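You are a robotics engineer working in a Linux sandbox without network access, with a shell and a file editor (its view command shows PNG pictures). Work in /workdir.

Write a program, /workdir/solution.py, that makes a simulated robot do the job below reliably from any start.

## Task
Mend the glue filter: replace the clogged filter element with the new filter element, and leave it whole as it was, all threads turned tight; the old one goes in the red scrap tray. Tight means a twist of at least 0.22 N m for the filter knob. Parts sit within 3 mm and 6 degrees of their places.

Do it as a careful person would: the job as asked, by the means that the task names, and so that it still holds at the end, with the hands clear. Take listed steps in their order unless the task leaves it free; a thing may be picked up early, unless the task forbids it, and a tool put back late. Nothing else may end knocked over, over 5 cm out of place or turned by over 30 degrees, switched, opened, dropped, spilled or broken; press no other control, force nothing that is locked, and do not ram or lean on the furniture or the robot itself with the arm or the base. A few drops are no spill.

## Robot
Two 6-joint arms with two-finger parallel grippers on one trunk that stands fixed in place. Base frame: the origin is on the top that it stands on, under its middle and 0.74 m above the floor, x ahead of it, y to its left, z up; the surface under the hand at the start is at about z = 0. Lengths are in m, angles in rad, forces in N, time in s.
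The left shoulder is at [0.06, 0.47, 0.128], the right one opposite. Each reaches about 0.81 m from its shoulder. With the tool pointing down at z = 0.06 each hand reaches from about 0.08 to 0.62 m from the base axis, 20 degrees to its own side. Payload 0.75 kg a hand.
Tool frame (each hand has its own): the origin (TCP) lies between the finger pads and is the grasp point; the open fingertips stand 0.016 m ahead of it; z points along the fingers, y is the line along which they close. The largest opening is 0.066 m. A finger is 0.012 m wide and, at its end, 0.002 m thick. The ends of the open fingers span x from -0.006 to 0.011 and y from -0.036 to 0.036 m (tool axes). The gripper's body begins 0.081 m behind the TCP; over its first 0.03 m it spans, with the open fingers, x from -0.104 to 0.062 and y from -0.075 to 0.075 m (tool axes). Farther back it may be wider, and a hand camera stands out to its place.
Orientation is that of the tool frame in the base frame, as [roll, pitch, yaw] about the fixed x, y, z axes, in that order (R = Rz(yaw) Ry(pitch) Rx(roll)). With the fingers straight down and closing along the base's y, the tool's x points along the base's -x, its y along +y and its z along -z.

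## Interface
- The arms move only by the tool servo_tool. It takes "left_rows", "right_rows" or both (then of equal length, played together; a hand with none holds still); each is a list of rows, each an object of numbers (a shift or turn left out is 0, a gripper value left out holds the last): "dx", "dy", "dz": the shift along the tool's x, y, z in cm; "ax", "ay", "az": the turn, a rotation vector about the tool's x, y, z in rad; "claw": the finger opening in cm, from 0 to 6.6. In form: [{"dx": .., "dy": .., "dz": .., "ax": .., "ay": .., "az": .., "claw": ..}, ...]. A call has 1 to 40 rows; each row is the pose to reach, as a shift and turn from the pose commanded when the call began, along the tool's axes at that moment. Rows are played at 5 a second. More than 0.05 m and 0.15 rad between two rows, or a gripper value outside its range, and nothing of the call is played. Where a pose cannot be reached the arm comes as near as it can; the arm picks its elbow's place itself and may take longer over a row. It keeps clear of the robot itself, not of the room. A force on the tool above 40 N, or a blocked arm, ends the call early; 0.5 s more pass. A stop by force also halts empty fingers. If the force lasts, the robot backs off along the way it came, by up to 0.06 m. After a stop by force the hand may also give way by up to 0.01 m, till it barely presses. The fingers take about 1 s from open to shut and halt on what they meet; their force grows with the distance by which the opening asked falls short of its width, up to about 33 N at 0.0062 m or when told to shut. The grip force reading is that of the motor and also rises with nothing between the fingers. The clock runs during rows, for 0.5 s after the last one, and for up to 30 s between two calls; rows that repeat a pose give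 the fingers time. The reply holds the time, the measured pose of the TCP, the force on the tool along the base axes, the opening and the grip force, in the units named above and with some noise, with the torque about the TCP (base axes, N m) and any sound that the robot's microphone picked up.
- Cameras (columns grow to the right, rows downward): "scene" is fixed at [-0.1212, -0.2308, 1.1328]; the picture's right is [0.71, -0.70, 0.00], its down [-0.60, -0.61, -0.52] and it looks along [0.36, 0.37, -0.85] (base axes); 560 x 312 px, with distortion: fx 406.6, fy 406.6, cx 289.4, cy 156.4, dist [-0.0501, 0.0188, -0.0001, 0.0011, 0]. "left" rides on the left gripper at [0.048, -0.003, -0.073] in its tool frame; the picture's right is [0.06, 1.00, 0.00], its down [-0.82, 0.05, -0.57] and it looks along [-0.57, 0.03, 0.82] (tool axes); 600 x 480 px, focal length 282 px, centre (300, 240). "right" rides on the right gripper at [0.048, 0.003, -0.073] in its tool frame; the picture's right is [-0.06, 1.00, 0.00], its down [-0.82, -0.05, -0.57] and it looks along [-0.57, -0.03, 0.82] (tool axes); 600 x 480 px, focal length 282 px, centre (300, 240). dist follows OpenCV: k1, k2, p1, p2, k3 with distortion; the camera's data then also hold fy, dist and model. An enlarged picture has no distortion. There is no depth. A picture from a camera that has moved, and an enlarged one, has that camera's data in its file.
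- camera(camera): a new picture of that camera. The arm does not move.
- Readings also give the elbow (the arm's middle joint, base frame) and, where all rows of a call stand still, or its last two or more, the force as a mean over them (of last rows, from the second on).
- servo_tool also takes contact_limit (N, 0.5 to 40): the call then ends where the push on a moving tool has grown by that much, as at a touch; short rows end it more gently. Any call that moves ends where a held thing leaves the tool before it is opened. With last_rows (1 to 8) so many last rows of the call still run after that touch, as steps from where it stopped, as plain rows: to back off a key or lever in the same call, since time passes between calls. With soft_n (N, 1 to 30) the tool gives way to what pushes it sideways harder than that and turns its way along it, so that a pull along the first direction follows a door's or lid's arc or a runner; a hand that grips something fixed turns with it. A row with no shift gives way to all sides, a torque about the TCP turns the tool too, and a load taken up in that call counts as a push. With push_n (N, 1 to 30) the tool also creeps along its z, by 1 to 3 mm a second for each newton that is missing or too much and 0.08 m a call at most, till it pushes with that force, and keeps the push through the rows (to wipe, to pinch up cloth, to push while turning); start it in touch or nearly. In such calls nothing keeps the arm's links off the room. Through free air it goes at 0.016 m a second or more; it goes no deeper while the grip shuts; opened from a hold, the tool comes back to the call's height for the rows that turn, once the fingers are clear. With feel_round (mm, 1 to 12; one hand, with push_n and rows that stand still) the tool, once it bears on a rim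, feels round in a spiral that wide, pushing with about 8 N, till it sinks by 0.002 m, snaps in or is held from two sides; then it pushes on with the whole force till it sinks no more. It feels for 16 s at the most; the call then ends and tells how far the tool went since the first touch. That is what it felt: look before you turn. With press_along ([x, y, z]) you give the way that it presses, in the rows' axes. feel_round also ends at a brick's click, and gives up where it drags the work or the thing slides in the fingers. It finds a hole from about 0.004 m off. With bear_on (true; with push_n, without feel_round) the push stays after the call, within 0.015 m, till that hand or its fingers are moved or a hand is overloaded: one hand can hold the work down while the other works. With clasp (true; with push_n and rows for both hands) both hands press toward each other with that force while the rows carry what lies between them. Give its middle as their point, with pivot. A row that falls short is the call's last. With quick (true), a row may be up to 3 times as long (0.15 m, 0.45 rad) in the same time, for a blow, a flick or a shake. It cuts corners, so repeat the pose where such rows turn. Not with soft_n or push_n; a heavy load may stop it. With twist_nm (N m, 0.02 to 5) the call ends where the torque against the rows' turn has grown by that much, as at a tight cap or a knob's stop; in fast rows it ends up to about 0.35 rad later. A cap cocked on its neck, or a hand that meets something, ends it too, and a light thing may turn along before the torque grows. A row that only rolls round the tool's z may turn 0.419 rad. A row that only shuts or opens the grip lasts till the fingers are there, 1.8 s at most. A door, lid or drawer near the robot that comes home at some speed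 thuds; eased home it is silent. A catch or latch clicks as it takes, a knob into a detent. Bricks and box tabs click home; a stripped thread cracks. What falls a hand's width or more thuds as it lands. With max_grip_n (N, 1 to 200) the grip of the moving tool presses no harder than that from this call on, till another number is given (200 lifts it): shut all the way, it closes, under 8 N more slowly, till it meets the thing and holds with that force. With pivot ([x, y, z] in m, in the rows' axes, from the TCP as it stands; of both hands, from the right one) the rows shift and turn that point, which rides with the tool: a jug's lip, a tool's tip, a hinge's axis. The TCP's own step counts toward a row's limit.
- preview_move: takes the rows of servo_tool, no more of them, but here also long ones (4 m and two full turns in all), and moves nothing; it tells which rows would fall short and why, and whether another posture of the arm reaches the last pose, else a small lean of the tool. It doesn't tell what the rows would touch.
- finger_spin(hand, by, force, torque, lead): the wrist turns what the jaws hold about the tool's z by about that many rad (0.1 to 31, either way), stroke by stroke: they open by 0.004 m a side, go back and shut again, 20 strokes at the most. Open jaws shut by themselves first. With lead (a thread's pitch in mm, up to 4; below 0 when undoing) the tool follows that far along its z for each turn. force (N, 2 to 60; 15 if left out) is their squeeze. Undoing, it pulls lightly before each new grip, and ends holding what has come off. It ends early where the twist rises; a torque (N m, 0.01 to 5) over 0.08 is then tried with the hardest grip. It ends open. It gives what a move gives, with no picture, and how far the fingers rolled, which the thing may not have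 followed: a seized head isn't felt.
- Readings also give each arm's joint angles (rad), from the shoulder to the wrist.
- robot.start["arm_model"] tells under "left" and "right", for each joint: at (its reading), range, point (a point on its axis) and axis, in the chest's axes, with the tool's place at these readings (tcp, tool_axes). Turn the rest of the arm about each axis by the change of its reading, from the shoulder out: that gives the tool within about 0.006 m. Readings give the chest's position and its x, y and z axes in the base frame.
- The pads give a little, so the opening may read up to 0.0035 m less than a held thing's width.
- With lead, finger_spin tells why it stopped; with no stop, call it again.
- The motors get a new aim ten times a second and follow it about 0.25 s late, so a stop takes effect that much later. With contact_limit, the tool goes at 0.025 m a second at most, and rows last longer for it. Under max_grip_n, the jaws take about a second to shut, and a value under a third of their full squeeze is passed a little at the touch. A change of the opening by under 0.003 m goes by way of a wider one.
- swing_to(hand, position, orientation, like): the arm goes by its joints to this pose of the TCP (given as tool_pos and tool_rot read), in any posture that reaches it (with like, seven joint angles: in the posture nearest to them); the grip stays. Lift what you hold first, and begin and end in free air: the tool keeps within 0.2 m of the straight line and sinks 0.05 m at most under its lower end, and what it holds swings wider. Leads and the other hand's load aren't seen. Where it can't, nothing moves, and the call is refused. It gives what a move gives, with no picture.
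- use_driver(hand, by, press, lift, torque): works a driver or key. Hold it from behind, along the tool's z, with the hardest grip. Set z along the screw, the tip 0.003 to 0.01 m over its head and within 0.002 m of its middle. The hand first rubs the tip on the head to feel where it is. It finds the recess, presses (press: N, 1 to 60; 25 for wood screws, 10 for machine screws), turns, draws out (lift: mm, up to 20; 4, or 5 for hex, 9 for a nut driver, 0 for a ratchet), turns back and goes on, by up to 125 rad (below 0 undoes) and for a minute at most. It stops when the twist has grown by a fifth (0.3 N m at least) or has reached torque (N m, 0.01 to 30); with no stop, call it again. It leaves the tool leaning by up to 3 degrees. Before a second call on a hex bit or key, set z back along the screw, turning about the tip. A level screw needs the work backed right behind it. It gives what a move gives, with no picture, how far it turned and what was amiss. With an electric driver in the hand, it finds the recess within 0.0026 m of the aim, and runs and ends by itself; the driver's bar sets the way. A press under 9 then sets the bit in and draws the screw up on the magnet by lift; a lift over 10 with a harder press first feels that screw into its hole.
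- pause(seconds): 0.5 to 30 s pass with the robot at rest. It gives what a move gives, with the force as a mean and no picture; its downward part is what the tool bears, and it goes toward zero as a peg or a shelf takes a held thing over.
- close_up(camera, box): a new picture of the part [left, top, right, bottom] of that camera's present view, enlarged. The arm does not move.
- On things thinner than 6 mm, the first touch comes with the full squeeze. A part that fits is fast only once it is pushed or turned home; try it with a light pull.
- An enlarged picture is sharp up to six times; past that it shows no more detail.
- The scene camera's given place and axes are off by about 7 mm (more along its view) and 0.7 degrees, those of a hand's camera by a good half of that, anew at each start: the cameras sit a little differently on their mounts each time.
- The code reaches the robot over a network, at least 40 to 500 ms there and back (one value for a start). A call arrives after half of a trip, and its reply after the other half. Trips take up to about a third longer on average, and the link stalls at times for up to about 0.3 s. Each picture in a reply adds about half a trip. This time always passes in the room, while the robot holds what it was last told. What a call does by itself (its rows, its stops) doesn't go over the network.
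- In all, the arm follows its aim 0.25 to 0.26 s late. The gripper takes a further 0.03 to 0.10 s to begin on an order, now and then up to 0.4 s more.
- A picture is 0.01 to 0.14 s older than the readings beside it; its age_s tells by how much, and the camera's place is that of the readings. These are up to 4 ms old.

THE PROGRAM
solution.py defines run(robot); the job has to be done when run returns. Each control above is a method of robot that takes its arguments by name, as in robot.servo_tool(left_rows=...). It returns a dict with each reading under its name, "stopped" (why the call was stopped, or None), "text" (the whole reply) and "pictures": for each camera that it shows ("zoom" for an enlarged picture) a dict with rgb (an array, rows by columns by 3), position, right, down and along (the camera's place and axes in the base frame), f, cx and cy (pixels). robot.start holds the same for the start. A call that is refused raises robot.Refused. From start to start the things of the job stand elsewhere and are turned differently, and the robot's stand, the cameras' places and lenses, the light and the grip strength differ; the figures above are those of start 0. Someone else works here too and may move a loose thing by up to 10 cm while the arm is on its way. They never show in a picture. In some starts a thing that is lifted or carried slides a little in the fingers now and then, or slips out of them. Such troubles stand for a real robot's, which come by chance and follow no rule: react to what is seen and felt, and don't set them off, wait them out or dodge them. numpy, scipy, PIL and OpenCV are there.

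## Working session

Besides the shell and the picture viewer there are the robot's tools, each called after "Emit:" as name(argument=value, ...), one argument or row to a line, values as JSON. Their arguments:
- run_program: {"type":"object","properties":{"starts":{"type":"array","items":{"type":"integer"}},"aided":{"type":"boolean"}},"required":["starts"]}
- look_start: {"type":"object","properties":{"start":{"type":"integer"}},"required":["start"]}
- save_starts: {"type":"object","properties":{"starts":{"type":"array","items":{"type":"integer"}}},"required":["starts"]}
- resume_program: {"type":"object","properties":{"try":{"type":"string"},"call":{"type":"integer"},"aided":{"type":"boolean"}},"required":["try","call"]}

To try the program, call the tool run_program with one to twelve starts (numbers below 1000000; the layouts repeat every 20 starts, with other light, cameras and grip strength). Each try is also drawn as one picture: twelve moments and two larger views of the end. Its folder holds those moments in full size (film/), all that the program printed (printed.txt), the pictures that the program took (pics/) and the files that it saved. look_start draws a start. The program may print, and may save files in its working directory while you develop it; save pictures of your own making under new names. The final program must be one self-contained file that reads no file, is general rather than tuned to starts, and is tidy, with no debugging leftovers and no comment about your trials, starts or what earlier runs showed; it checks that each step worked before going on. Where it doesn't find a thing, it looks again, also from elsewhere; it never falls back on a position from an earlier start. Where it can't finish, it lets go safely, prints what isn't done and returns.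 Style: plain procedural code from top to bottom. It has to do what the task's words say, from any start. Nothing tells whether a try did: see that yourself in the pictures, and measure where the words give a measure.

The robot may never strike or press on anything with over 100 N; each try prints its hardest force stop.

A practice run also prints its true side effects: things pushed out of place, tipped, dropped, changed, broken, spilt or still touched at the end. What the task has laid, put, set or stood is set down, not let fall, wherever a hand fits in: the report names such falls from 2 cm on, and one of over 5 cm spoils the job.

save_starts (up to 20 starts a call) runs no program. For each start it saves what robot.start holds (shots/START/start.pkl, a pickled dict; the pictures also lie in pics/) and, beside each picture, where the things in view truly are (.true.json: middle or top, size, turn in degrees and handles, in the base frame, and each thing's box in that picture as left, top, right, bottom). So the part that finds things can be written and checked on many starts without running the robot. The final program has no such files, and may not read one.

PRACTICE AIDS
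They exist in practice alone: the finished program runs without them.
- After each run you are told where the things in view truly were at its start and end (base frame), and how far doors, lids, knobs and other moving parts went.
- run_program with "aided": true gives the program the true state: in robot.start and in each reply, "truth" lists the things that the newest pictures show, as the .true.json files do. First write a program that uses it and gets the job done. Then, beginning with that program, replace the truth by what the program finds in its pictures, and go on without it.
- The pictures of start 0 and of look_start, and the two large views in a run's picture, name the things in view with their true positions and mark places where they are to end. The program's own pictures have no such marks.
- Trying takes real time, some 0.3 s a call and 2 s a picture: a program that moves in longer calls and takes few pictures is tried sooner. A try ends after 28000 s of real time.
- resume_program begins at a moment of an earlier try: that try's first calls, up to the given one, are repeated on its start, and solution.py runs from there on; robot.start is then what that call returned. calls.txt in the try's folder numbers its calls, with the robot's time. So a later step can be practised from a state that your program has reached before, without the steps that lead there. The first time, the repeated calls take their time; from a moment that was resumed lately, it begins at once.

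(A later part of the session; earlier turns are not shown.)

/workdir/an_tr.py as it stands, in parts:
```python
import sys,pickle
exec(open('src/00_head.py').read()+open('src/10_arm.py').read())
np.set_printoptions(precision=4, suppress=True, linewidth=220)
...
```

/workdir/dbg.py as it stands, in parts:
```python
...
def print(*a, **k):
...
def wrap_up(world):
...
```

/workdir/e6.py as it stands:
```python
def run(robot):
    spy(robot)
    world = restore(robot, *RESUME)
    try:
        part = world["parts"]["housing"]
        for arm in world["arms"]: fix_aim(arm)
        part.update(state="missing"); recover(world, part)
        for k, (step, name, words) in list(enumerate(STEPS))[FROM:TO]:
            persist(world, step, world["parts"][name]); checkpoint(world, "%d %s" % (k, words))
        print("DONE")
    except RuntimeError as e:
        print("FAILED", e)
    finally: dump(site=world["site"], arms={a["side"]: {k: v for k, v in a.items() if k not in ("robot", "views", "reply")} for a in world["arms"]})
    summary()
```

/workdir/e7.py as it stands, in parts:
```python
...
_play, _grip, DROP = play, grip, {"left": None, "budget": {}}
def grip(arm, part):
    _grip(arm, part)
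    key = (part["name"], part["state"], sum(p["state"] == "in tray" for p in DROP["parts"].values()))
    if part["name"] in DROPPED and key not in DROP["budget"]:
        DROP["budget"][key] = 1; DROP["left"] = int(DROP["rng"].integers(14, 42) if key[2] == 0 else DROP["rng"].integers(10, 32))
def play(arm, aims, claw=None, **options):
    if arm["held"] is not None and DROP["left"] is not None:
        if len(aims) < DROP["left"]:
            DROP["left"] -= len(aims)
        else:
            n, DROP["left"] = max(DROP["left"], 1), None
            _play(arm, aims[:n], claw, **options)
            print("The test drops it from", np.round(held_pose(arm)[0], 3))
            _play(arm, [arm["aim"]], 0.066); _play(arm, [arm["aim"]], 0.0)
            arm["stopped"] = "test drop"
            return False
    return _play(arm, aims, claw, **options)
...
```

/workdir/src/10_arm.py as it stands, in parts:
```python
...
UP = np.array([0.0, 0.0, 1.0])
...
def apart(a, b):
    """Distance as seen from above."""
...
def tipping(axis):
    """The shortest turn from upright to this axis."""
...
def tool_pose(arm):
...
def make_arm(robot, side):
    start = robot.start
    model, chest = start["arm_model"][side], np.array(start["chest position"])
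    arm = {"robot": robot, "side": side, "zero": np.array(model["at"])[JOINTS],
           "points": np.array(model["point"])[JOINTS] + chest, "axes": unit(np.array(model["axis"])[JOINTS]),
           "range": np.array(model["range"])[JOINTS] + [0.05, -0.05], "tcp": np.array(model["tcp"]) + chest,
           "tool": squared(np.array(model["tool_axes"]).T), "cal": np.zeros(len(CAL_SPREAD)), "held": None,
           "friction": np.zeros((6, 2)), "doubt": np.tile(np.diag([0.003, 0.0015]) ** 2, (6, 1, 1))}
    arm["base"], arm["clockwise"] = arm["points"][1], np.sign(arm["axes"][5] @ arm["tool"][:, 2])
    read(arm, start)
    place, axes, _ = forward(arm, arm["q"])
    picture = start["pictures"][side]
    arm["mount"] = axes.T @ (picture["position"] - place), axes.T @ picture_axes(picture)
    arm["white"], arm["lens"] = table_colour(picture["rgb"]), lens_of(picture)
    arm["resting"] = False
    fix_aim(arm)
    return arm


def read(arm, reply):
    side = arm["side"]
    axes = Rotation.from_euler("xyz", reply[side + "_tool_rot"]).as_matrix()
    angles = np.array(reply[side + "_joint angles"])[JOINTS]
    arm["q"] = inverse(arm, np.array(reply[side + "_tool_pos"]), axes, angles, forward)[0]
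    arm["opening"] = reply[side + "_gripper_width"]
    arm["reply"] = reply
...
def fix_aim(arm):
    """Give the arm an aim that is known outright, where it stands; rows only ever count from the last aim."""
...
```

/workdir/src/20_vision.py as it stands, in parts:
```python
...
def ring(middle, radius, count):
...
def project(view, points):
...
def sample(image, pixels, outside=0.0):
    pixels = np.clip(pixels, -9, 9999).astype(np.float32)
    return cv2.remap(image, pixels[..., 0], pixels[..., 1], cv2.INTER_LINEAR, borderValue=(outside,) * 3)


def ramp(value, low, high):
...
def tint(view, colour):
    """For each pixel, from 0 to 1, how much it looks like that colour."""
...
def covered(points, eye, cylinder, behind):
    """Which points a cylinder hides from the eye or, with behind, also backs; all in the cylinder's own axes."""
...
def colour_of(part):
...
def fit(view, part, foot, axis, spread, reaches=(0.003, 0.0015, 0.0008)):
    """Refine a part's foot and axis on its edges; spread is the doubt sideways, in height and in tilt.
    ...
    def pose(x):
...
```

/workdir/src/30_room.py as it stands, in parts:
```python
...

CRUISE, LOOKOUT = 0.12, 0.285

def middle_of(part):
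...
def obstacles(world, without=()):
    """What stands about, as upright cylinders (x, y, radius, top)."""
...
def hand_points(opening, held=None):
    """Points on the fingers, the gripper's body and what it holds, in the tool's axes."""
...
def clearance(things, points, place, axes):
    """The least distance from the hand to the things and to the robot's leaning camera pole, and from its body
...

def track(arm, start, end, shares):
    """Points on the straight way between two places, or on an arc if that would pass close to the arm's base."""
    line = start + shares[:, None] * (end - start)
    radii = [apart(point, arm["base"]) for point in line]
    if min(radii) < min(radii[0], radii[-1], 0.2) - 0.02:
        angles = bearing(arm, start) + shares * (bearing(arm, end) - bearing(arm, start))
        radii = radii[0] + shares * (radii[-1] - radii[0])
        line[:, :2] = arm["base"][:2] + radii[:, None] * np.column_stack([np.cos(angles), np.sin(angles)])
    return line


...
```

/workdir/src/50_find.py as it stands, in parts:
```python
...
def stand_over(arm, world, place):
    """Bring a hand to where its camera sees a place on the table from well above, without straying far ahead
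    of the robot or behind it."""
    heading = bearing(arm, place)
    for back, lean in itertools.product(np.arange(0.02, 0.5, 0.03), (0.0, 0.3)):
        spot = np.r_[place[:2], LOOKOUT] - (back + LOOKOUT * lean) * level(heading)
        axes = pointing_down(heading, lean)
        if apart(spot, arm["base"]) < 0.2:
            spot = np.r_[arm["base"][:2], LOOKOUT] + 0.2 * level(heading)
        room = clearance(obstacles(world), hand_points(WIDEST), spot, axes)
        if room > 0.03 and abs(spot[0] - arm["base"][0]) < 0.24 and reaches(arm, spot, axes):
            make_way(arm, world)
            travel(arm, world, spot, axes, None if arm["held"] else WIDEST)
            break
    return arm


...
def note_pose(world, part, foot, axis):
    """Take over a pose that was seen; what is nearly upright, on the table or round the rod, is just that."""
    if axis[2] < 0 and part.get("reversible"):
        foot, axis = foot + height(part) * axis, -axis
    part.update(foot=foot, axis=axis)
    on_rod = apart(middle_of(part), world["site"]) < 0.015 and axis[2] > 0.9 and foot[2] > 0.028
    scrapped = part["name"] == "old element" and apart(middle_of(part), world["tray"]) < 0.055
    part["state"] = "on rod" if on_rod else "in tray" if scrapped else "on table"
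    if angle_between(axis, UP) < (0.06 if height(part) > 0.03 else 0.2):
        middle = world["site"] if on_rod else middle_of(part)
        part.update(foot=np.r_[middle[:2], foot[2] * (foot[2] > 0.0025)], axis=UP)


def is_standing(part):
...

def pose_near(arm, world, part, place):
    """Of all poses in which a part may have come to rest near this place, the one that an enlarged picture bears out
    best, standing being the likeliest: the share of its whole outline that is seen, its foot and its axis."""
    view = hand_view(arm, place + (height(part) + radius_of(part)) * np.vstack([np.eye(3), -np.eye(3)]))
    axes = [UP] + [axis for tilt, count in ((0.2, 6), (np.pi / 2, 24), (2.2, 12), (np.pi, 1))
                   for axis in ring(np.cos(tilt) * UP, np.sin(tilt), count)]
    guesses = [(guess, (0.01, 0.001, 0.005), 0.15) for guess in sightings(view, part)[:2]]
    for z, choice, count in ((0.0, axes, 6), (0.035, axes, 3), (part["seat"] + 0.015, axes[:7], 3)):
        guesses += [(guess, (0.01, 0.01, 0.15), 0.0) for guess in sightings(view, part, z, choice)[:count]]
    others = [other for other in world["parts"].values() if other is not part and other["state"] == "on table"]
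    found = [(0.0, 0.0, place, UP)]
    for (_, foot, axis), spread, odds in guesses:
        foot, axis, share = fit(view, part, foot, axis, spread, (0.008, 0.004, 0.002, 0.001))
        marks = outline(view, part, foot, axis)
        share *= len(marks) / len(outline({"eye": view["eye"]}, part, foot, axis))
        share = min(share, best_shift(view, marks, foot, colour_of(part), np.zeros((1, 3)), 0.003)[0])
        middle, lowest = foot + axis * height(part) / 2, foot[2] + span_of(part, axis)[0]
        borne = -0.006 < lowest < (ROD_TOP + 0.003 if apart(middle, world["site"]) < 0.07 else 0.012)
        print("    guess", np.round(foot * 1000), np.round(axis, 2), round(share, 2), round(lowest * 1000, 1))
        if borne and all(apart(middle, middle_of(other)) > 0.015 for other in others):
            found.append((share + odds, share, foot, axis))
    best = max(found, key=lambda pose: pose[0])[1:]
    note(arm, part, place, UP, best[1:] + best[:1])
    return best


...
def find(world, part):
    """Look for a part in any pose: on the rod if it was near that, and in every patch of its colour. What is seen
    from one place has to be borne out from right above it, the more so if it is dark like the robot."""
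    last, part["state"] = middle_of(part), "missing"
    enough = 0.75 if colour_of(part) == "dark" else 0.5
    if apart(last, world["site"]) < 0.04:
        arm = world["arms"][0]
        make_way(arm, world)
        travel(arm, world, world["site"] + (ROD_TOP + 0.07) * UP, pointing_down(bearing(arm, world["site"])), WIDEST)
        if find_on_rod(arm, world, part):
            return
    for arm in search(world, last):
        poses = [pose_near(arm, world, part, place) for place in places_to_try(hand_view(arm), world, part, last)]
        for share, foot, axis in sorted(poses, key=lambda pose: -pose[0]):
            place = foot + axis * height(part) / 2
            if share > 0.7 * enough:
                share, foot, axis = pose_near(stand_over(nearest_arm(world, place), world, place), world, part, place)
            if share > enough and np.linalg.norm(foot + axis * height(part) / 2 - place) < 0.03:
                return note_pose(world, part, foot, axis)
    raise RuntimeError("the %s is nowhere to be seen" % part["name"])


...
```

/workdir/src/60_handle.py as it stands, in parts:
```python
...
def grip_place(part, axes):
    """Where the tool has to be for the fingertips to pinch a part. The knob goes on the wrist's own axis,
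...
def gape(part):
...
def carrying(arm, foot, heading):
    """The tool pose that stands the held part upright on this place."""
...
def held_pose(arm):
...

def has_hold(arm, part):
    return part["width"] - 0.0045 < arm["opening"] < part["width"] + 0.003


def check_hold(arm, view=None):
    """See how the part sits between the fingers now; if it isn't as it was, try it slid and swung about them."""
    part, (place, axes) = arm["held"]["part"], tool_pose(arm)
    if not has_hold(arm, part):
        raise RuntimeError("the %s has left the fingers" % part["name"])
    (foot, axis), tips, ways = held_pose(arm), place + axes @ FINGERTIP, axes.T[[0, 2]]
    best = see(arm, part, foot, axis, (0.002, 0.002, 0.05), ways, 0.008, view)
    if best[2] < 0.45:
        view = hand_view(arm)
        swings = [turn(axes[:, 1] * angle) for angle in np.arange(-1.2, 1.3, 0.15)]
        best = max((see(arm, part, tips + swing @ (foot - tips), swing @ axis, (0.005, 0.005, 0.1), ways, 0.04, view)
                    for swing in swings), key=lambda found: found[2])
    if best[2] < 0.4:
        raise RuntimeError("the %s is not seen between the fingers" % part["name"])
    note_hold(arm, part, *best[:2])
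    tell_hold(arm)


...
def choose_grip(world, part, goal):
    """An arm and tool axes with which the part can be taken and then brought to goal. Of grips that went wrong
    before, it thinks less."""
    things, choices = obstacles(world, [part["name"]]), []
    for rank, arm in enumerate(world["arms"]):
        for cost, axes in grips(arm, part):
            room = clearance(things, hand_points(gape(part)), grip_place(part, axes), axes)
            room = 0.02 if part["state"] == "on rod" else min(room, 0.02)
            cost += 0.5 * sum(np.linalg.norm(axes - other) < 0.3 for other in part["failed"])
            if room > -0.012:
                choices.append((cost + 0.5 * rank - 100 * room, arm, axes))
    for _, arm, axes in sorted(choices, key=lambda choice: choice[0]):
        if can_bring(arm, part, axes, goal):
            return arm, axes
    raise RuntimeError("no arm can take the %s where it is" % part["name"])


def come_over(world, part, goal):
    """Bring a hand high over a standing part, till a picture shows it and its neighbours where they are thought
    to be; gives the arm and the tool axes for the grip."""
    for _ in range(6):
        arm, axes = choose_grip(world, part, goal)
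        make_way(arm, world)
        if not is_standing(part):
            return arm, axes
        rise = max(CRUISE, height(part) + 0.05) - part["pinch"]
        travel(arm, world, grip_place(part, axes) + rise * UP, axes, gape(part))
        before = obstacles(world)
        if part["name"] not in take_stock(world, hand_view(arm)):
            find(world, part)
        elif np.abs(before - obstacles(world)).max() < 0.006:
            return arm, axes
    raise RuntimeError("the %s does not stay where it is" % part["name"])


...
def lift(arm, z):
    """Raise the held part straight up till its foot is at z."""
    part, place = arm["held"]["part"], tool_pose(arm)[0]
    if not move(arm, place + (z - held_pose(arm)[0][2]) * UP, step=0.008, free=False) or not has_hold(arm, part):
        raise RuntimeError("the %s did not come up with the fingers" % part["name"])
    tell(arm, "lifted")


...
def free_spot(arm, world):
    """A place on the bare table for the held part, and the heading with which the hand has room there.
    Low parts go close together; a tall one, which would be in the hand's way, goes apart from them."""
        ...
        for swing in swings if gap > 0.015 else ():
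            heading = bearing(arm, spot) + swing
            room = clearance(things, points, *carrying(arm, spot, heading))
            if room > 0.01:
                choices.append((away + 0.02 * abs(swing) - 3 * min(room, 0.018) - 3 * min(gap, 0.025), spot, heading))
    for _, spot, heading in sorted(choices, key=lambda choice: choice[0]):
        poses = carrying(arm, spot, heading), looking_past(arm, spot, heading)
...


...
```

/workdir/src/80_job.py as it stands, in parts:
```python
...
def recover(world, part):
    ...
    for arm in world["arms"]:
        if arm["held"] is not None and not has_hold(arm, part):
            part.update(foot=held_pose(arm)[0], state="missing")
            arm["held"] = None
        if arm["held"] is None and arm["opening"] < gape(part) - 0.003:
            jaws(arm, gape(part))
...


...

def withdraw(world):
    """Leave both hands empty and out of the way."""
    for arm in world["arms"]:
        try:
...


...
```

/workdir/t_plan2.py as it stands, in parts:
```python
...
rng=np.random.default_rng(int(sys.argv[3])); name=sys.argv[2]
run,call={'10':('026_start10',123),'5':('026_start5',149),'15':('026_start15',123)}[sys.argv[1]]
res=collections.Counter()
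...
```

View /workdir/v/a.png

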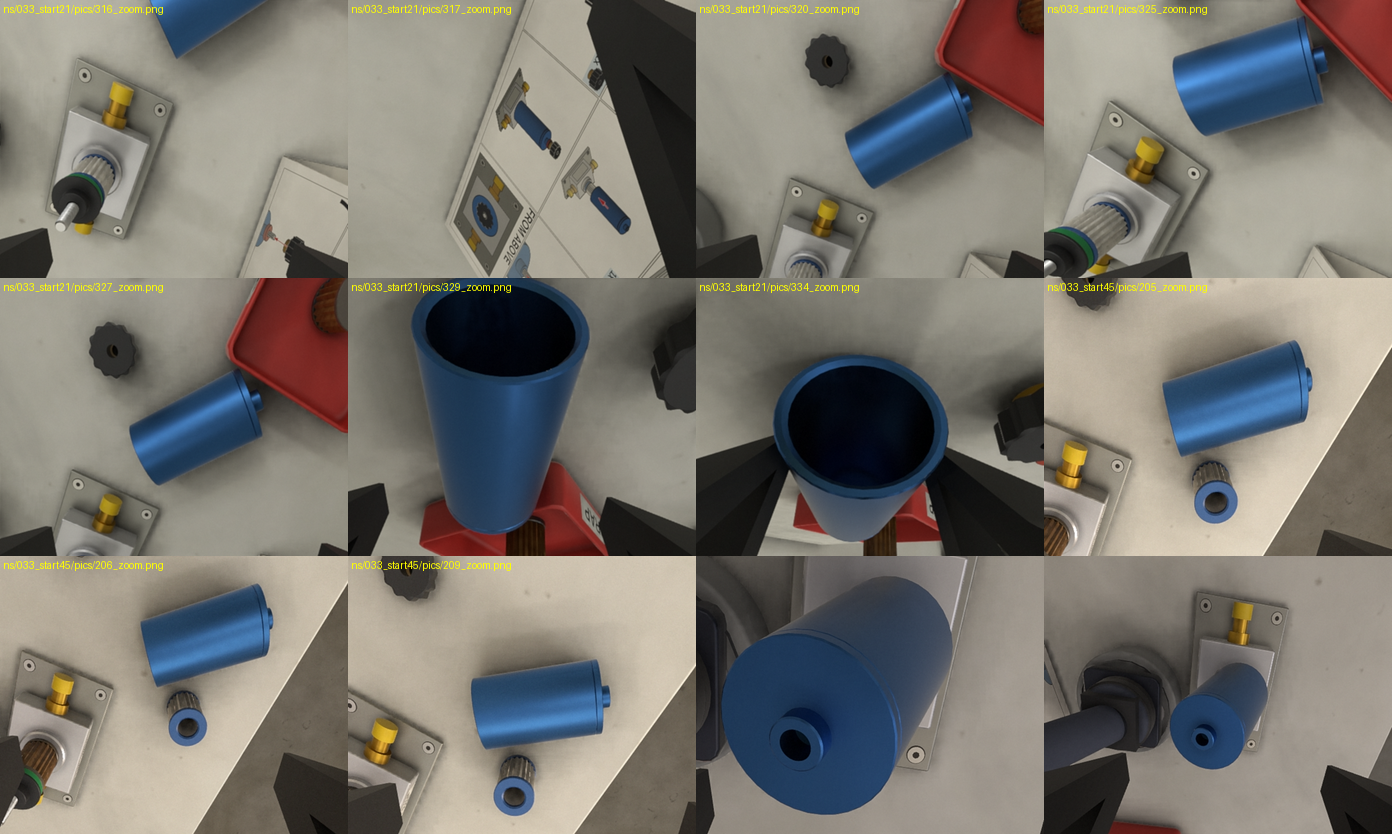

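```bash
cd /workdir && python3 - <<'EOF'
def sub(f,a,b):
    s=open(f).read(); assert s.count(a)==1,(f,a,s.count(a)); open(f,'w').write(s.replace(a,b))
sub('src/20_vision.py','''    pixels = np.clip(pixels, -9, 9999).astype(np.float32)
''','''    pixels = np.clip(pixels, -9, 9999).astype(np.float32)
    if not pixels.size:
        return np.zeros(pixels.shape[:-1] + image.shape[2:])
''')
sub('src/50_find.py','''def pose_near(arm, world, part, place):''','''def right_way_round(view, housing, foot, axis):
    """The housing's outline is much the same from both ends, but only one has a boss; the other is a dark mouth."""
    body, poses = housing["shape"][0], []
    boss = np.vstack([ring((body[2] + rise) * UP, 0.0065, 12) for rise in (0.003, 0.006)])
    for foot, axis in ((foot, axis), (foot + body[2] * axis, -axis)):
        frame = tipping(axis)
        points = boss[~covered(boss, (view["eye"] - foot) @ frame, body, False)]
        pixels = project(view, foot + points @ frame.T)[None]
        blue = sample(tint(view, "blue"), pixels) * (sample(view["image"], pixels)[..., 2] > 0.22)
        poses.append((np.sum(blue - 0.5), foot, axis))
    print("    ends", [round(float(pose[0]), 1) for pose in poses])
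    return max(poses, key=lambda pose: pose[0])[1:]


def pose_near(arm, world, part, place):''')
sub('src/50_find.py','''        foot, axis, share = fit(view, part, foot, axis, spread, (0.008, 0.004, 0.002, 0.001))
''','''        foot, axis, _ = fit(view, part, foot, axis, spread, (0.008, 0.004))
        if part["name"] == "housing":
            foot, axis = right_way_round(view, part, foot, axis)
        foot, axis, share = fit(view, part, foot, axis, spread, (0.004, 0.002, 0.001))
''')
sub('src/50_find.py','''foot[2] * (foot[2] > 0.0025)], axis=UP)''','''foot[2] * (foot[2] > 0.015 or in_tray)], axis=UP)''')
sub('src/50_find.py','''    scrapped = part["name"] == "old element" and apart(middle_of(part), world["tray"]) < 0.055
    part["state"] = "on rod" if on_rod else "in tray" if scrapped else "on table"
''','''    in_tray = apart(middle_of(part), world["tray"]) < 0.055
    part["state"] = "on rod" if on_rod else "in tray" if in_tray and part["name"] == "old element" else "on table"
''')
sub('src/30_room.py','''def track(''','''def overreach(arm, points, place, axes):
    """How far the hand strays from the strip of table along the robot, out to where tall things may stand unseen."""
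    x, _, z = (place + points @ axes.T).T
    return float(max(np.max(np.abs(x - arm["base"][0]) - STRIP - 0.5 * z), 0.0))


def track(''')
sub('src/30_room.py','CRUISE, LOOKOUT = 0.12, 0.285','CRUISE, LOOKOUT, STRIP = 0.12, 0.285, 0.23')
sub('src/50_find.py','abs(spot[0] - arm["base"][0]) < 0.24','abs(spot[0] - arm["base"][0]) < STRIP')
sub('src/60_handle.py','''    things, choices = obstacles(world, [part["name"]]), []
''','''    stack = ["filter"] + [name for name, other in world["parts"].items() if other["state"] == "on rod"]
    things = obstacles(world, stack if part["state"] == "on rod" else [part["name"]])
    points, choices = hand_points(gape(part)), []
''')
sub('src/60_handle.py','''            room = clearance(things, hand_points(gape(part)), grip_place(part, axes), axes)
            room = 0.02 if part["state"] == "on rod" else min(room, 0.02)
''','''            room = min(clearance(things, points, grip_place(part, axes), axes), 0.02)
            cost += 30 * overreach(arm, points, grip_place(part, axes), axes)
''')
sub('src/60_handle.py','''            room = clearance(things, points, *carrying(arm, spot, heading))
            if room > 0.01:
                choices.append((away + 0.02 * abs(swing) - 3 * min(room, 0.018) - 3 * min(gap, 0.025), spot, heading))
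''','''            pose = carrying(arm, spot, heading)
            room, cost = clearance(things, points, *pose), away + 0.02 * abs(swing) + 2 * overreach(arm, points, *pose)
            if room > 0.01:
                choices.append((cost - 3 * min(room, 0.018) - 3 * min(gap, 0.025), spot, heading))
''')
sub('src/80_job.py','''    if not is_standing(part):
        put_aside''','''    if not is_standing(part) or min(apart(part["foot"], world["site"]), apart(part["foot"], world["tray"])) < 0.11:
        put_aside''')
sub('src/80_job.py','''    withdraw(world)
    wrap_up(world)
''','''    finally:
        withdraw(world)
        wrap_up(world)
''')
EOF
python3 t_near.py 033_start29 276 1 2>&1 | tail -3; ls runs/033_start29/state* runs/033_start23/state* runs/033_start37/state* | tr '\n' ' '; for s in 23 37 38 34 36; do echo "--- $s"; grep -v "guess\|stock" runs/033_start$s/log.txt | grep "test drops\|missing" | cut -c1-175; done
```

```text
                   ~~~~~~~^^^^^^^^^^^^^^^
  File "<string>", line 1756, in restore
FileNotFoundError: [Errno 2] No such file or directory: '/workdir/runs/033_start29/state_276.pkl'
runs/033_start23/state_111.pkl runs/033_start23/state_124.pkl runs/033_start23/state_141.pkl runs/033_start23/state_154.pkl runs/033_start23/state_168.pkl runs/033_start23/state_182.pkl runs/033_start23/state_203.pkl runs/033_start23/state_222.pkl runs/033_start23/state_239.pkl runs/033_start23/state_291.pkl runs/033_start23/state_309.pkl runs/033_start23/state_327.pkl runs/033_start23/state_397.pkl runs/033_start23/state_401.pkl runs/033_start23/state_44.pkl runs/033_start29/state_139.pkl runs/033_start29/state_153.pkl runs/033_start29/state_178.pkl runs/033_start29/state_192.pkl runs/033_start29/state_205.pkl runs/033_start29/state_219.pkl runs/033_start29/state_242.pkl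 runs/033_start29/state_259.pkl runs/033_start29/state_278.pkl runs/033_start29/state_46.pkl runs/033_start37/state_114.pkl runs/033_start37/state_127.pkl runs/033_start37/state_145.pkl runs/033_start37/state_158.pkl runs/033_start37/state_171.pkl runs/033_start37/state_186.pkl runs/033_start37/state_209.pkl runs/033_start37/state_227.pkl runs/033_start37/state_244.pkl runs/033_start37/state_297.pkl runs/033_start37/state_317.pkl runs/033_start37/state_339.pkl runs/033_start37/state_413.pkl runs/033_start37/state_417.pkl runs/033_start37/state_50.pkl --- 23
The test drops it from [0.028 0.107 0.191]
  see #137 housing missing foot [ 28.1 109.3  -0.1] moved [  0.6   2.6 -52.1] tilt [ 0.  -0.3] share 0.89 TRUE [0.036, 0.109, 0.052] foot [0.0, 0.104] tilt 0
  see #138 housing missing foot [306.5  67.9  -0.5] moved [ 47.2 -61.2 -52.5] tilt [-0.   0.2] share 0.14 TRUE [0.036, 0.109, 0.052] foot [0.0, 0.104] tilt 0
  see #139 housing missing foot [306.3  68.1  -0.5] moved [-47.3  18.7 -52.5] tilt [-0.   0.2] share 0.14 TRUE [0.036, 0.109, 0.052] foot [0.0, 0.104] tilt 0
  see #141 housing missing foot [ 28.  108.9  -0. ] moved [ -0.1  -0.2 -52. ] tilt [-0.  -0.2] share 0.89 TRUE [0.036, 0.109, 0.052] foot [0.0, 0.104] tilt 0
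The test drops it from [0.14 0.07 0.16]
  see #261 housing missing foot [136.   68.6  44.1] moved [ -4.1  -0.8 -51.9] tilt [1.8 0.5] share 0.59 TRUE [0.145, 0.069, 0.096] foot [0.043, 0.149] tilt 2
--- 37
The test drops it from [ 0.224 -0.232  0.134]
  see #140 housing missing foot [ 223.  -234.     0.4] moved [ -4.4  -6.8 -51.6] tilt [-0.3  0.3] share 0.81 TRUE [0.214, -0.224, 0.052] foot [0.0, 0.104] tilt 0
  see #141 housing missing foot [ 222.7 -233.8    0.3] moved [-81.4  15.5 -51.7] tilt [-0.1  0.2] share 0.81 TRUE [0.214, -0.224, 0.052] foot [0.0, 0.104] tilt 0
  see #142 housing missing foot [  78.6 -170.1   -0.1] moved [-19.2  18.7 -52.1] tilt [0. 0.] share 0.08 TRUE [0.214, -0.224, 0.052] foot [0.0, 0.104] tilt 0
  see #143 housing missing foot [351.2 -77.3  -0. ] moved [ 15.4  40.6 -52. ] tilt [-0.  0.] share 0.07 TRUE [0.214, -0.224, 0.052] foot [0.0, 0.104] tilt 0
  see #145 housing missing foot [ 226.3 -232.2    0.1] moved [  3.5   1.5 -52.3] tilt [-2.3 -1. ] share 0.84 TRUE [0.214, -0.224, 0.052] foot [0.0, 0.104] tilt 0
The test drops it from [ 0.162 -0.039  0.173]
  see #259 housing missing foot [163.5 -38.3  25.4] moved [ -0.1  -1.  -70.6] tilt [-0.4 -2.2] share 0.22 TRUE [0.146, -0.038, 0.115] foot [0.057, 0.174] tilt 17
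  see #262 housing missing foot [154.8 -39.   64. ] moved [-11.6  -4.3  12. ] tilt [  2.4 -10.6] share 0.99 TRUE [0.146, -0.038, 0.115] foot [0.057, 0.174] tilt 17
  see #263 housing missing foot [ 361.8 -103.4    0.2] moved [ 25.   13.3 -51.8] tilt [ 0.  -0.4] share 0.16 TRUE [0.146, -0.038, 0.115] foot [0.057, 0.174] tilt 17
  see #264 housing missing foot [171.8 -45.    0.2] moved [-272.8   84.1  -51.8] tilt [ 0.2 -0.3] share 0.26 TRUE [0.146, -0.038, 0.115] foot [0.057, 0.174] tilt 17
  see #266 housing missing foot [169.1 -36.2  64.8] moved [ 12.2  12.5 -50.3] tilt [ -6.6 -12.4] share 0.97 TRUE [0.146, -0.038, 0.115] foot [0.057, 0.174] tilt 17
--- 38
The test drops it from [0.16  0.027 0.169]
  see #156 housing missing foot [143.1  14.   59.1] moved [ -5.5  -3.7 -36.9] tilt [4.  1.7] share 0.25 TRUE [0.154, 0.024, 0.115] foot [0.055, 0.176] tilt 16
  see #159 housing missing foot [142.6  14.8  65.7] moved [-25.9  13.8  13.7] tilt [13.9  8.2] share 0.80 TRUE [0.154, 0.024, 0.115] foot [0.055, 0.176] tilt 16
  see #160 housing missing foot [171.8  -1.1   0.5] moved [  4.1 157.  -51.5] tilt [-0. -0.] share 0.16 TRUE [0.154, 0.024, 0.115] foot [0.055, 0.176] tilt 16
  see #161 housing missing foot [177.4  12.5   0.1] moved [-192.3  -20.7  -51.9] tilt [0.1 0.1] share 0.17 TRUE [0.154, 0.024, 0.115] foot [0.055, 0.176] tilt 16
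  see #163 housing missing foot [142.3  15.3  67.7] moved [-12.8  -7.  -47.9] tilt [13.7  8.2] share 0.79 TRUE [0.154, 0.024, 0.115] foot [0.055, 0.176] tilt 16
The test drops it from [0.203 0.081 0.149]
  see #293 housing missing foot [218.8 119.7  30.8] moved [-39.7 -22.7 -21.2] tilt [52.1 23.9] share 0.94 TRUE [0.265, 0.144, 0.027] foot [-0.004, 0.058] tilt 90
  see #294 housing missing foot [ 404.6 -120.8    0.2] moved [ 35.4 -25.4 -51.8] tilt [0.1 0.1] share 0.14 TRUE [0.265, 0.144, 0.027] foot [-0.004, 0.058] tilt 90
  see #296 housing missing foot [219.2 120.6  31.8] moved [-46.9 -20.8   1.9] tilt [52.1 23.9] share 0.86 TRUE [0.265, 0.144, 0.027] foot [-0.004, 0.058] tilt 90
--- 34
The test drops it from [0.257 0.122 0.085]
  see #152 housing missing foot [256.5 122.7  -0.9] moved [ -4.2   7.1 -52.9] tilt [ 0.1 -0.1] share 0.52 TRUE [0.266, 0.128, 0.052] foot [0.0, 0.104] tilt 0
  see #153 housing missing foot [256.6 122.5  -0.5] moved [-25.2 107.1 -52.5] tilt [0.  0.1] share 0.45 TRUE [0.266, 0.128, 0.052] foot [0.0, 0.104] tilt 0
  see #154 housing missing foot [295.  -18.9  -0.1] moved [-110.3  -27.2  -52.1] tilt [-0.  0.] share 0.09 TRUE [0.266, 0.128, 0.052] foot [0.0, 0.104] tilt 0
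  see #155 housing missing foot [ 398.5 -165.1    0. ] moved [ 12.4 -47.3 -52. ] tilt [0.1 0.1] share 0.14 TRUE [0.266, 0.128, 0.052] foot [0.0, 0.104] tilt 0
  see #157 housing missing foot [256.8 122.1  -1. ] moved [  0.3  -0.5 -52.1] tilt [-0.1  0.2] share 0.51 TRUE [0.266, 0.128, 0.052] foot [0.0, 0.104] tilt 0
The test drops it from [0.137 0.017 0.173]
  see #279 housing missing foot [136.   17.8  43.4] moved [ -1.5   1.6 -52.6] tilt [ 0.8 -0.4] share 0.53 TRUE [0.148, 0.023, 0.096] foot [0.043, 0.15] tilt 4
--- 36
The test drops it from [0.148 0.017 0.157]
  see #141 housing missing foot [142.8  21.5  91.1] moved [-4.6  4.1 -4.9] tilt [ 3.5 -3.8] share 0.30 TRUE [0.153, 0.015, 0.115] foot [0.055, 0.176] tilt 16
  see #144 housing missing foot [142.3  22.1  65.1] moved [-17.2  31.3  13.1] tilt [ 11.4 -11. ] share 0.88 TRUE [0.153, 0.015, 0.115] foot [0.055, 0.176] tilt 16
  see #145 housing missing foot [142.6  21.3  65.1] moved [ 16.  176.   13.1] tilt [ 11.2 -10.3] share 0.41 TRUE [0.153, 0.015, 0.115] foot [0.055, 0.176] tilt 16
  see #146 housing missing foot [ 385.6 -191.2    0. ] moved [ 41.  -26.6 -52. ] tilt [-0.  0.] share 0.16 TRUE [0.153, 0.015, 0.115] foot [0.055, 0.176] tilt 16
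  see #148 housing missing foot [142.4  22.1  65.3] moved [-10.2  10.  -49.8] tilt [ 11.4 -10.9] share 0.86 TRUE [0.153, 0.015, 0.115] foot [0.055, 0.176] tilt 16
The test drops it from [0.235 0.126 0.065]
  see #286 housing missing foot [233.8 124.5  -0.5] moved [ -3.4   7.3 -52.5] tilt [ 0.1 -0.1] share 0.54 TRUE [0.233, 0.128, 0.052] foot [0.0, 0.104] tilt 0
  see #287 housing missing foot [ 357.1 -214.6    0. ] moved [  -4.4 -180.   -52. ] tilt [0. 0.] share 0.07 TRUE [0.233, 0.128, 0.052] foot [0.0, 0.104] tilt 0
  see #288 housing missing foot [ 357.  -214.2    0. ] moved [  7.  -53.7 -52. ] tilt [0.  0.1] share 0.07 TRUE [0.233, 0.128, 0.052] foot [0.0, 0.104] tilt 0
  see #289 housing missing foot [ 503.3 -166.5   -0.6] moved [ 24.8 -52.3 -52.6] tilt [0.3 0.3] share 0.09 TRUE [0.233, 0.128, 0.052] foot [0.0, 0.104] tilt 0
  see #291 housing missing foot [234.4 123.4   0.4] moved [  0.6  -1.  -51.1] tilt [-0.6  0.7] share 0.84 TRUE [0.233, 0.128, 0.052] foot [0.0, 0.104] tilt 0
```

```bash
cd /workdir && python3 - <<'EOF'
def sub(f,a,b):
    s=open(f).read(); assert s.count(a)==1,(f,a,s.count(a)); open(f,'w').write(s.replace(a,b))
sub('src/60_handle.py','''def has_hold(arm, part):
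    return part["width"] - 0.0045 < arm["opening"] < part["width"] + 0.003


''','')
sub('src/10_arm.py','''def play(arm, aims, claw=None, **options):
    """Play joint aims as rows, in calls that turn by less than half a turn; False if one was stopped."""
''','''def has_hold(arm, part):
    return part["width"] - 0.0045 < arm["opening"] < part["width"] + 0.003


def play(arm, aims, claw=None, **options):
    """Play joint aims as rows, in calls that turn by less than half a turn; False if one was stopped."""
''')
sub('src/10_arm.py','''            fix_aim(arm)
            return False
    return True
''','''            fix_aim(arm)
        if arm["held"] is not None and not has_hold(arm, arm["held"]["part"]):
            part, (place, axes) = arm["held"]["part"], tool_pose(arm)
            part.update(foot=place + axes @ arm["held"]["foot"], axis=axes @ arm["held"]["axis"], state="missing")
            arm["held"] = None
            raise RuntimeError("the %s has left the fingers" % part["name"])
        if arm["stopped"]:
            return False
    return True
''')
sub('src/60_handle.py','''    if not has_hold(arm, part):
        raise RuntimeError("the %s has left the fingers" % part["name"])
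    (foot''','''    (foot''')
sub('src/60_handle.py',''', step=0.008, free=False) or not has_hold(arm, part):''',''', step=0.008, free=False):''')
sub('src/80_job.py','''        if arm["held"] is not None and not has_hold(arm, part):
            part.update(foot=held_pose(arm)[0], state="missing")
            arm["held"] = None
''','')
sub('src/50_find.py','enough = 0.75 if colour_of(part) == "dark" else 0.5','enough = 0.75 if colour_of(part) == "dark" else 0.45')
sub('e7.py','''            _play(arm, [arm["aim"]], 0.066); _play(arm, [arm["aim"]], 0.0)
''','''            held, arm["held"] = arm["held"], None
            _play(arm, [arm["aim"]], 0.066); arm["held"] = held; _play(arm, [arm["aim"]], 0.0)
''')
sub('e7.py','''DROP["rng"].integers(14, 42) if key[2] == 0 else DROP["rng"].integers(10, 32)''','''DROP["rng"].integers(24, 36) if key[2] == 0 else DROP["rng"].integers(16, 28)''')
EOF
./build.sh e7.py; python3 t_near.py 033_start29 278 1 2>&1 | tail -4;  python3 t_near.py 033_start38 279 1 2>&1 | tail -12; ls runs/033_start38/state* | tr '\n' ' '
```

```text
327 left 0.83 [106.  32.  65.] [-0.26 -0.1   0.96] before 0.84
329 left 0.77 [106.  33.  66.] [-0.26 -0.1   0.96] before 0.3
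332 left 0.83 [106.  33.  66.] [-0.26 -0.1   0.96] before 0.83
334 left 0.83 [106.  33.  65.] [-0.26 -0.1   0.96] before 0.83
Traceback (most recent call last):
  File "/workdir/t_near.py", line 6, in <module>
    d=load(run); w=restore(R0(),run,call); arms={a['side']:a for a in w['arms']}
                   ~~~~~~~^^^^^^^^^^^^^^^
  File "<string>", line 1757, in restore
FileNotFoundError: [Errno 2] No such file or directory: '/workdir/runs/033_start38/state_279.pkl'
runs/033_start38/state_131.pkl runs/033_start38/state_144.pkl runs/033_start38/state_178.pkl runs/033_start38/state_192.pkl runs/033_start38/state_205.pkl runs/033_start38/state_219.pkl runs/033_start38/state_239.pkl runs/033_start38/state_259.pkl runs/033_start38/state_276.pkl runs/033_start38/state_335.pkl runs/033_start38/state_358.pkl runs/033_start38/state_377.pkl runs/033_start38/state_445.pkl runs/033_start38/state_449.pkl runs/033_start38/state_50.pkl 
```

```bash
cd /workdir && python3 t_near.py 033_start38 276 1 2>&1 | tail -12; python3 t_near.py 032_start32 244 1 | tail; (python3 - <<'EOF'
import re
s=open('/workdir/t_plan2.py').read()
s=s.replace("run,call={'10':('026_start10',123),'5':('026_start5',149),'15':('026_start15',123)}[sys.argv[1]]","run,call={'10':('033_start38',144),'5':('033_start29',153),'15':('033_start37',244)}[sys.argv[1]]")
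open('/workdir/t_plan2.py','w').write(s)
EOF
); (python3 t_plan2.py 10 housing 0 30 > /tmp/a.txt &  python3 t_plan2.py 5 housing 0 30 > /tmp/b.txt; wait); cat /tmp/a.txt /tmp/b.txt
```

```text
156 left 0.66 [143.  14.  66.] [0.24 0.14 0.96] before 0.25
159 left 0.8 [143.  15.  66.] [0.24 0.14 0.96] before 0.8
160 left 0.16 [172.  -0.  98.] [-0.  0. -1.] before 0.16
161 left 0.2 [379.  40.  25.] [-0.06 -1.    0.06] before 0.17
163 left 0.79 [142.  15.  66.] [0.24 0.14 0.96] before 0.79
293 left 0.95 [219. 120.  31.] [ 0.91  0.42 -0.02] before 0.94
294 left 0.22 [350. -58.  79.] [ 0.48 -0.59 -0.65] before 0.14
296 left 0.87 [219. 121.  32.] [ 0.91  0.42 -0.01] before 0.86
259 left 0.62 [230. 102.  -1.] [-0.01  0.02  1.  ] before 0.62
260 left 0.01 [ 351. -157.   50.] [ 0.9  -0.36 -0.24] before 0.12
262 left 0.67 [228. 104.  -0.] [ 0. -0.  1.] before 0.67
[0.28 0.05 0.03] 229 tight room -9 lean -60 step 0.14 t 2.8
[0.02 0.09 0.03] 6 tight room -9 lean 46 step 0.10 t 3.0
[-0.02 -0.13  0.03] 10 look the left arm has no smooth way to where it is room 0 lean 0 step 0.09 t 3.7
[ 0.01 -0.17  0.03] 138 tight room 2 lean -74 step 0.13 t 3.3
[0.03 0.11 0.03] 336 tight room -3 lean 60 step 0.10 t 4.5
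[0.25 0.08 0.03] 162 tight room 3 lean 52 step 0.10 t 3.3
[-0.04  0.09  0.03] 320 choose no arm can take the housing where it is room 0 lean 0 step 0.00 t 0.0
[-0.1  -0.    0.03] 335 choose no arm can take the housing where it is room 0 lean 0 step 0.00 t 0.0
[-0.09 -0.08  0.03] 81 choose no arm can take the housing where it is room 0 lean 0 step 0.00 t 0.0
[ 0.11 -0.12  0.03] 299 tight room -1 lean -74 step 0.12 t 4.4
[ 0.24 -0.09  0.03] 111 tight room -6 lean 60 step 0.11 t 4.6
Counter({'ok': 19, 'tight': 7, 'choose no arm can take the housing where it is': 3, 'look the left arm has no smooth way to where it is': 1})
[ 0.18 -0.06  0.03] 229 tight room -3 lean 52 step 0.17 t 4.1
[-0.07 -0.12  0.03] 10 look the left arm has no smooth way to where it is room 0 lean 0 step 0.19 t 3.7
[-0.07  0.12  0.03] 339 tight room -7 lean -74 step 0.13 t 3.2
[-0.04  0.1   0.03] 335 choose no arm can take the housing where it is room 0 lean 0 step 0.00 t 0.0
[0.14 0.3  0.03] 87 choose no arm can take the housing where it is room 0 lean 0 step 0.00 t 0.0
[-0.02  0.1   0.03] 202 tight room -1 lean 60 step 0.11 t 4.7
[ 0.15 -0.26  0.03] 295 choose no arm can take the housing where it is room 0 lean 0 step 0.00 t 0.1
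[ 0.19 -0.08  0.03] 111 tight room -6 lean 60 step 0.10 t 4.4
[-0.09  0.    0.03] 70 choose no arm can take the housing where it is room 0 lean 0 step 0.00 t 0.0
[0.02 0.18 0.03] 284 tight room -0 lean 60 step 0.09 t 3.7
[0.14 0.28 0.03] 116 choose no arm can take the housing where it is room 0 lean 0 step 0.00 t 0.0
Counter({'ok': 19, 'tight': 5, 'choose no arm can take the housing where it is': 5, 'look the left arm has no smooth way to where it is': 1})
```

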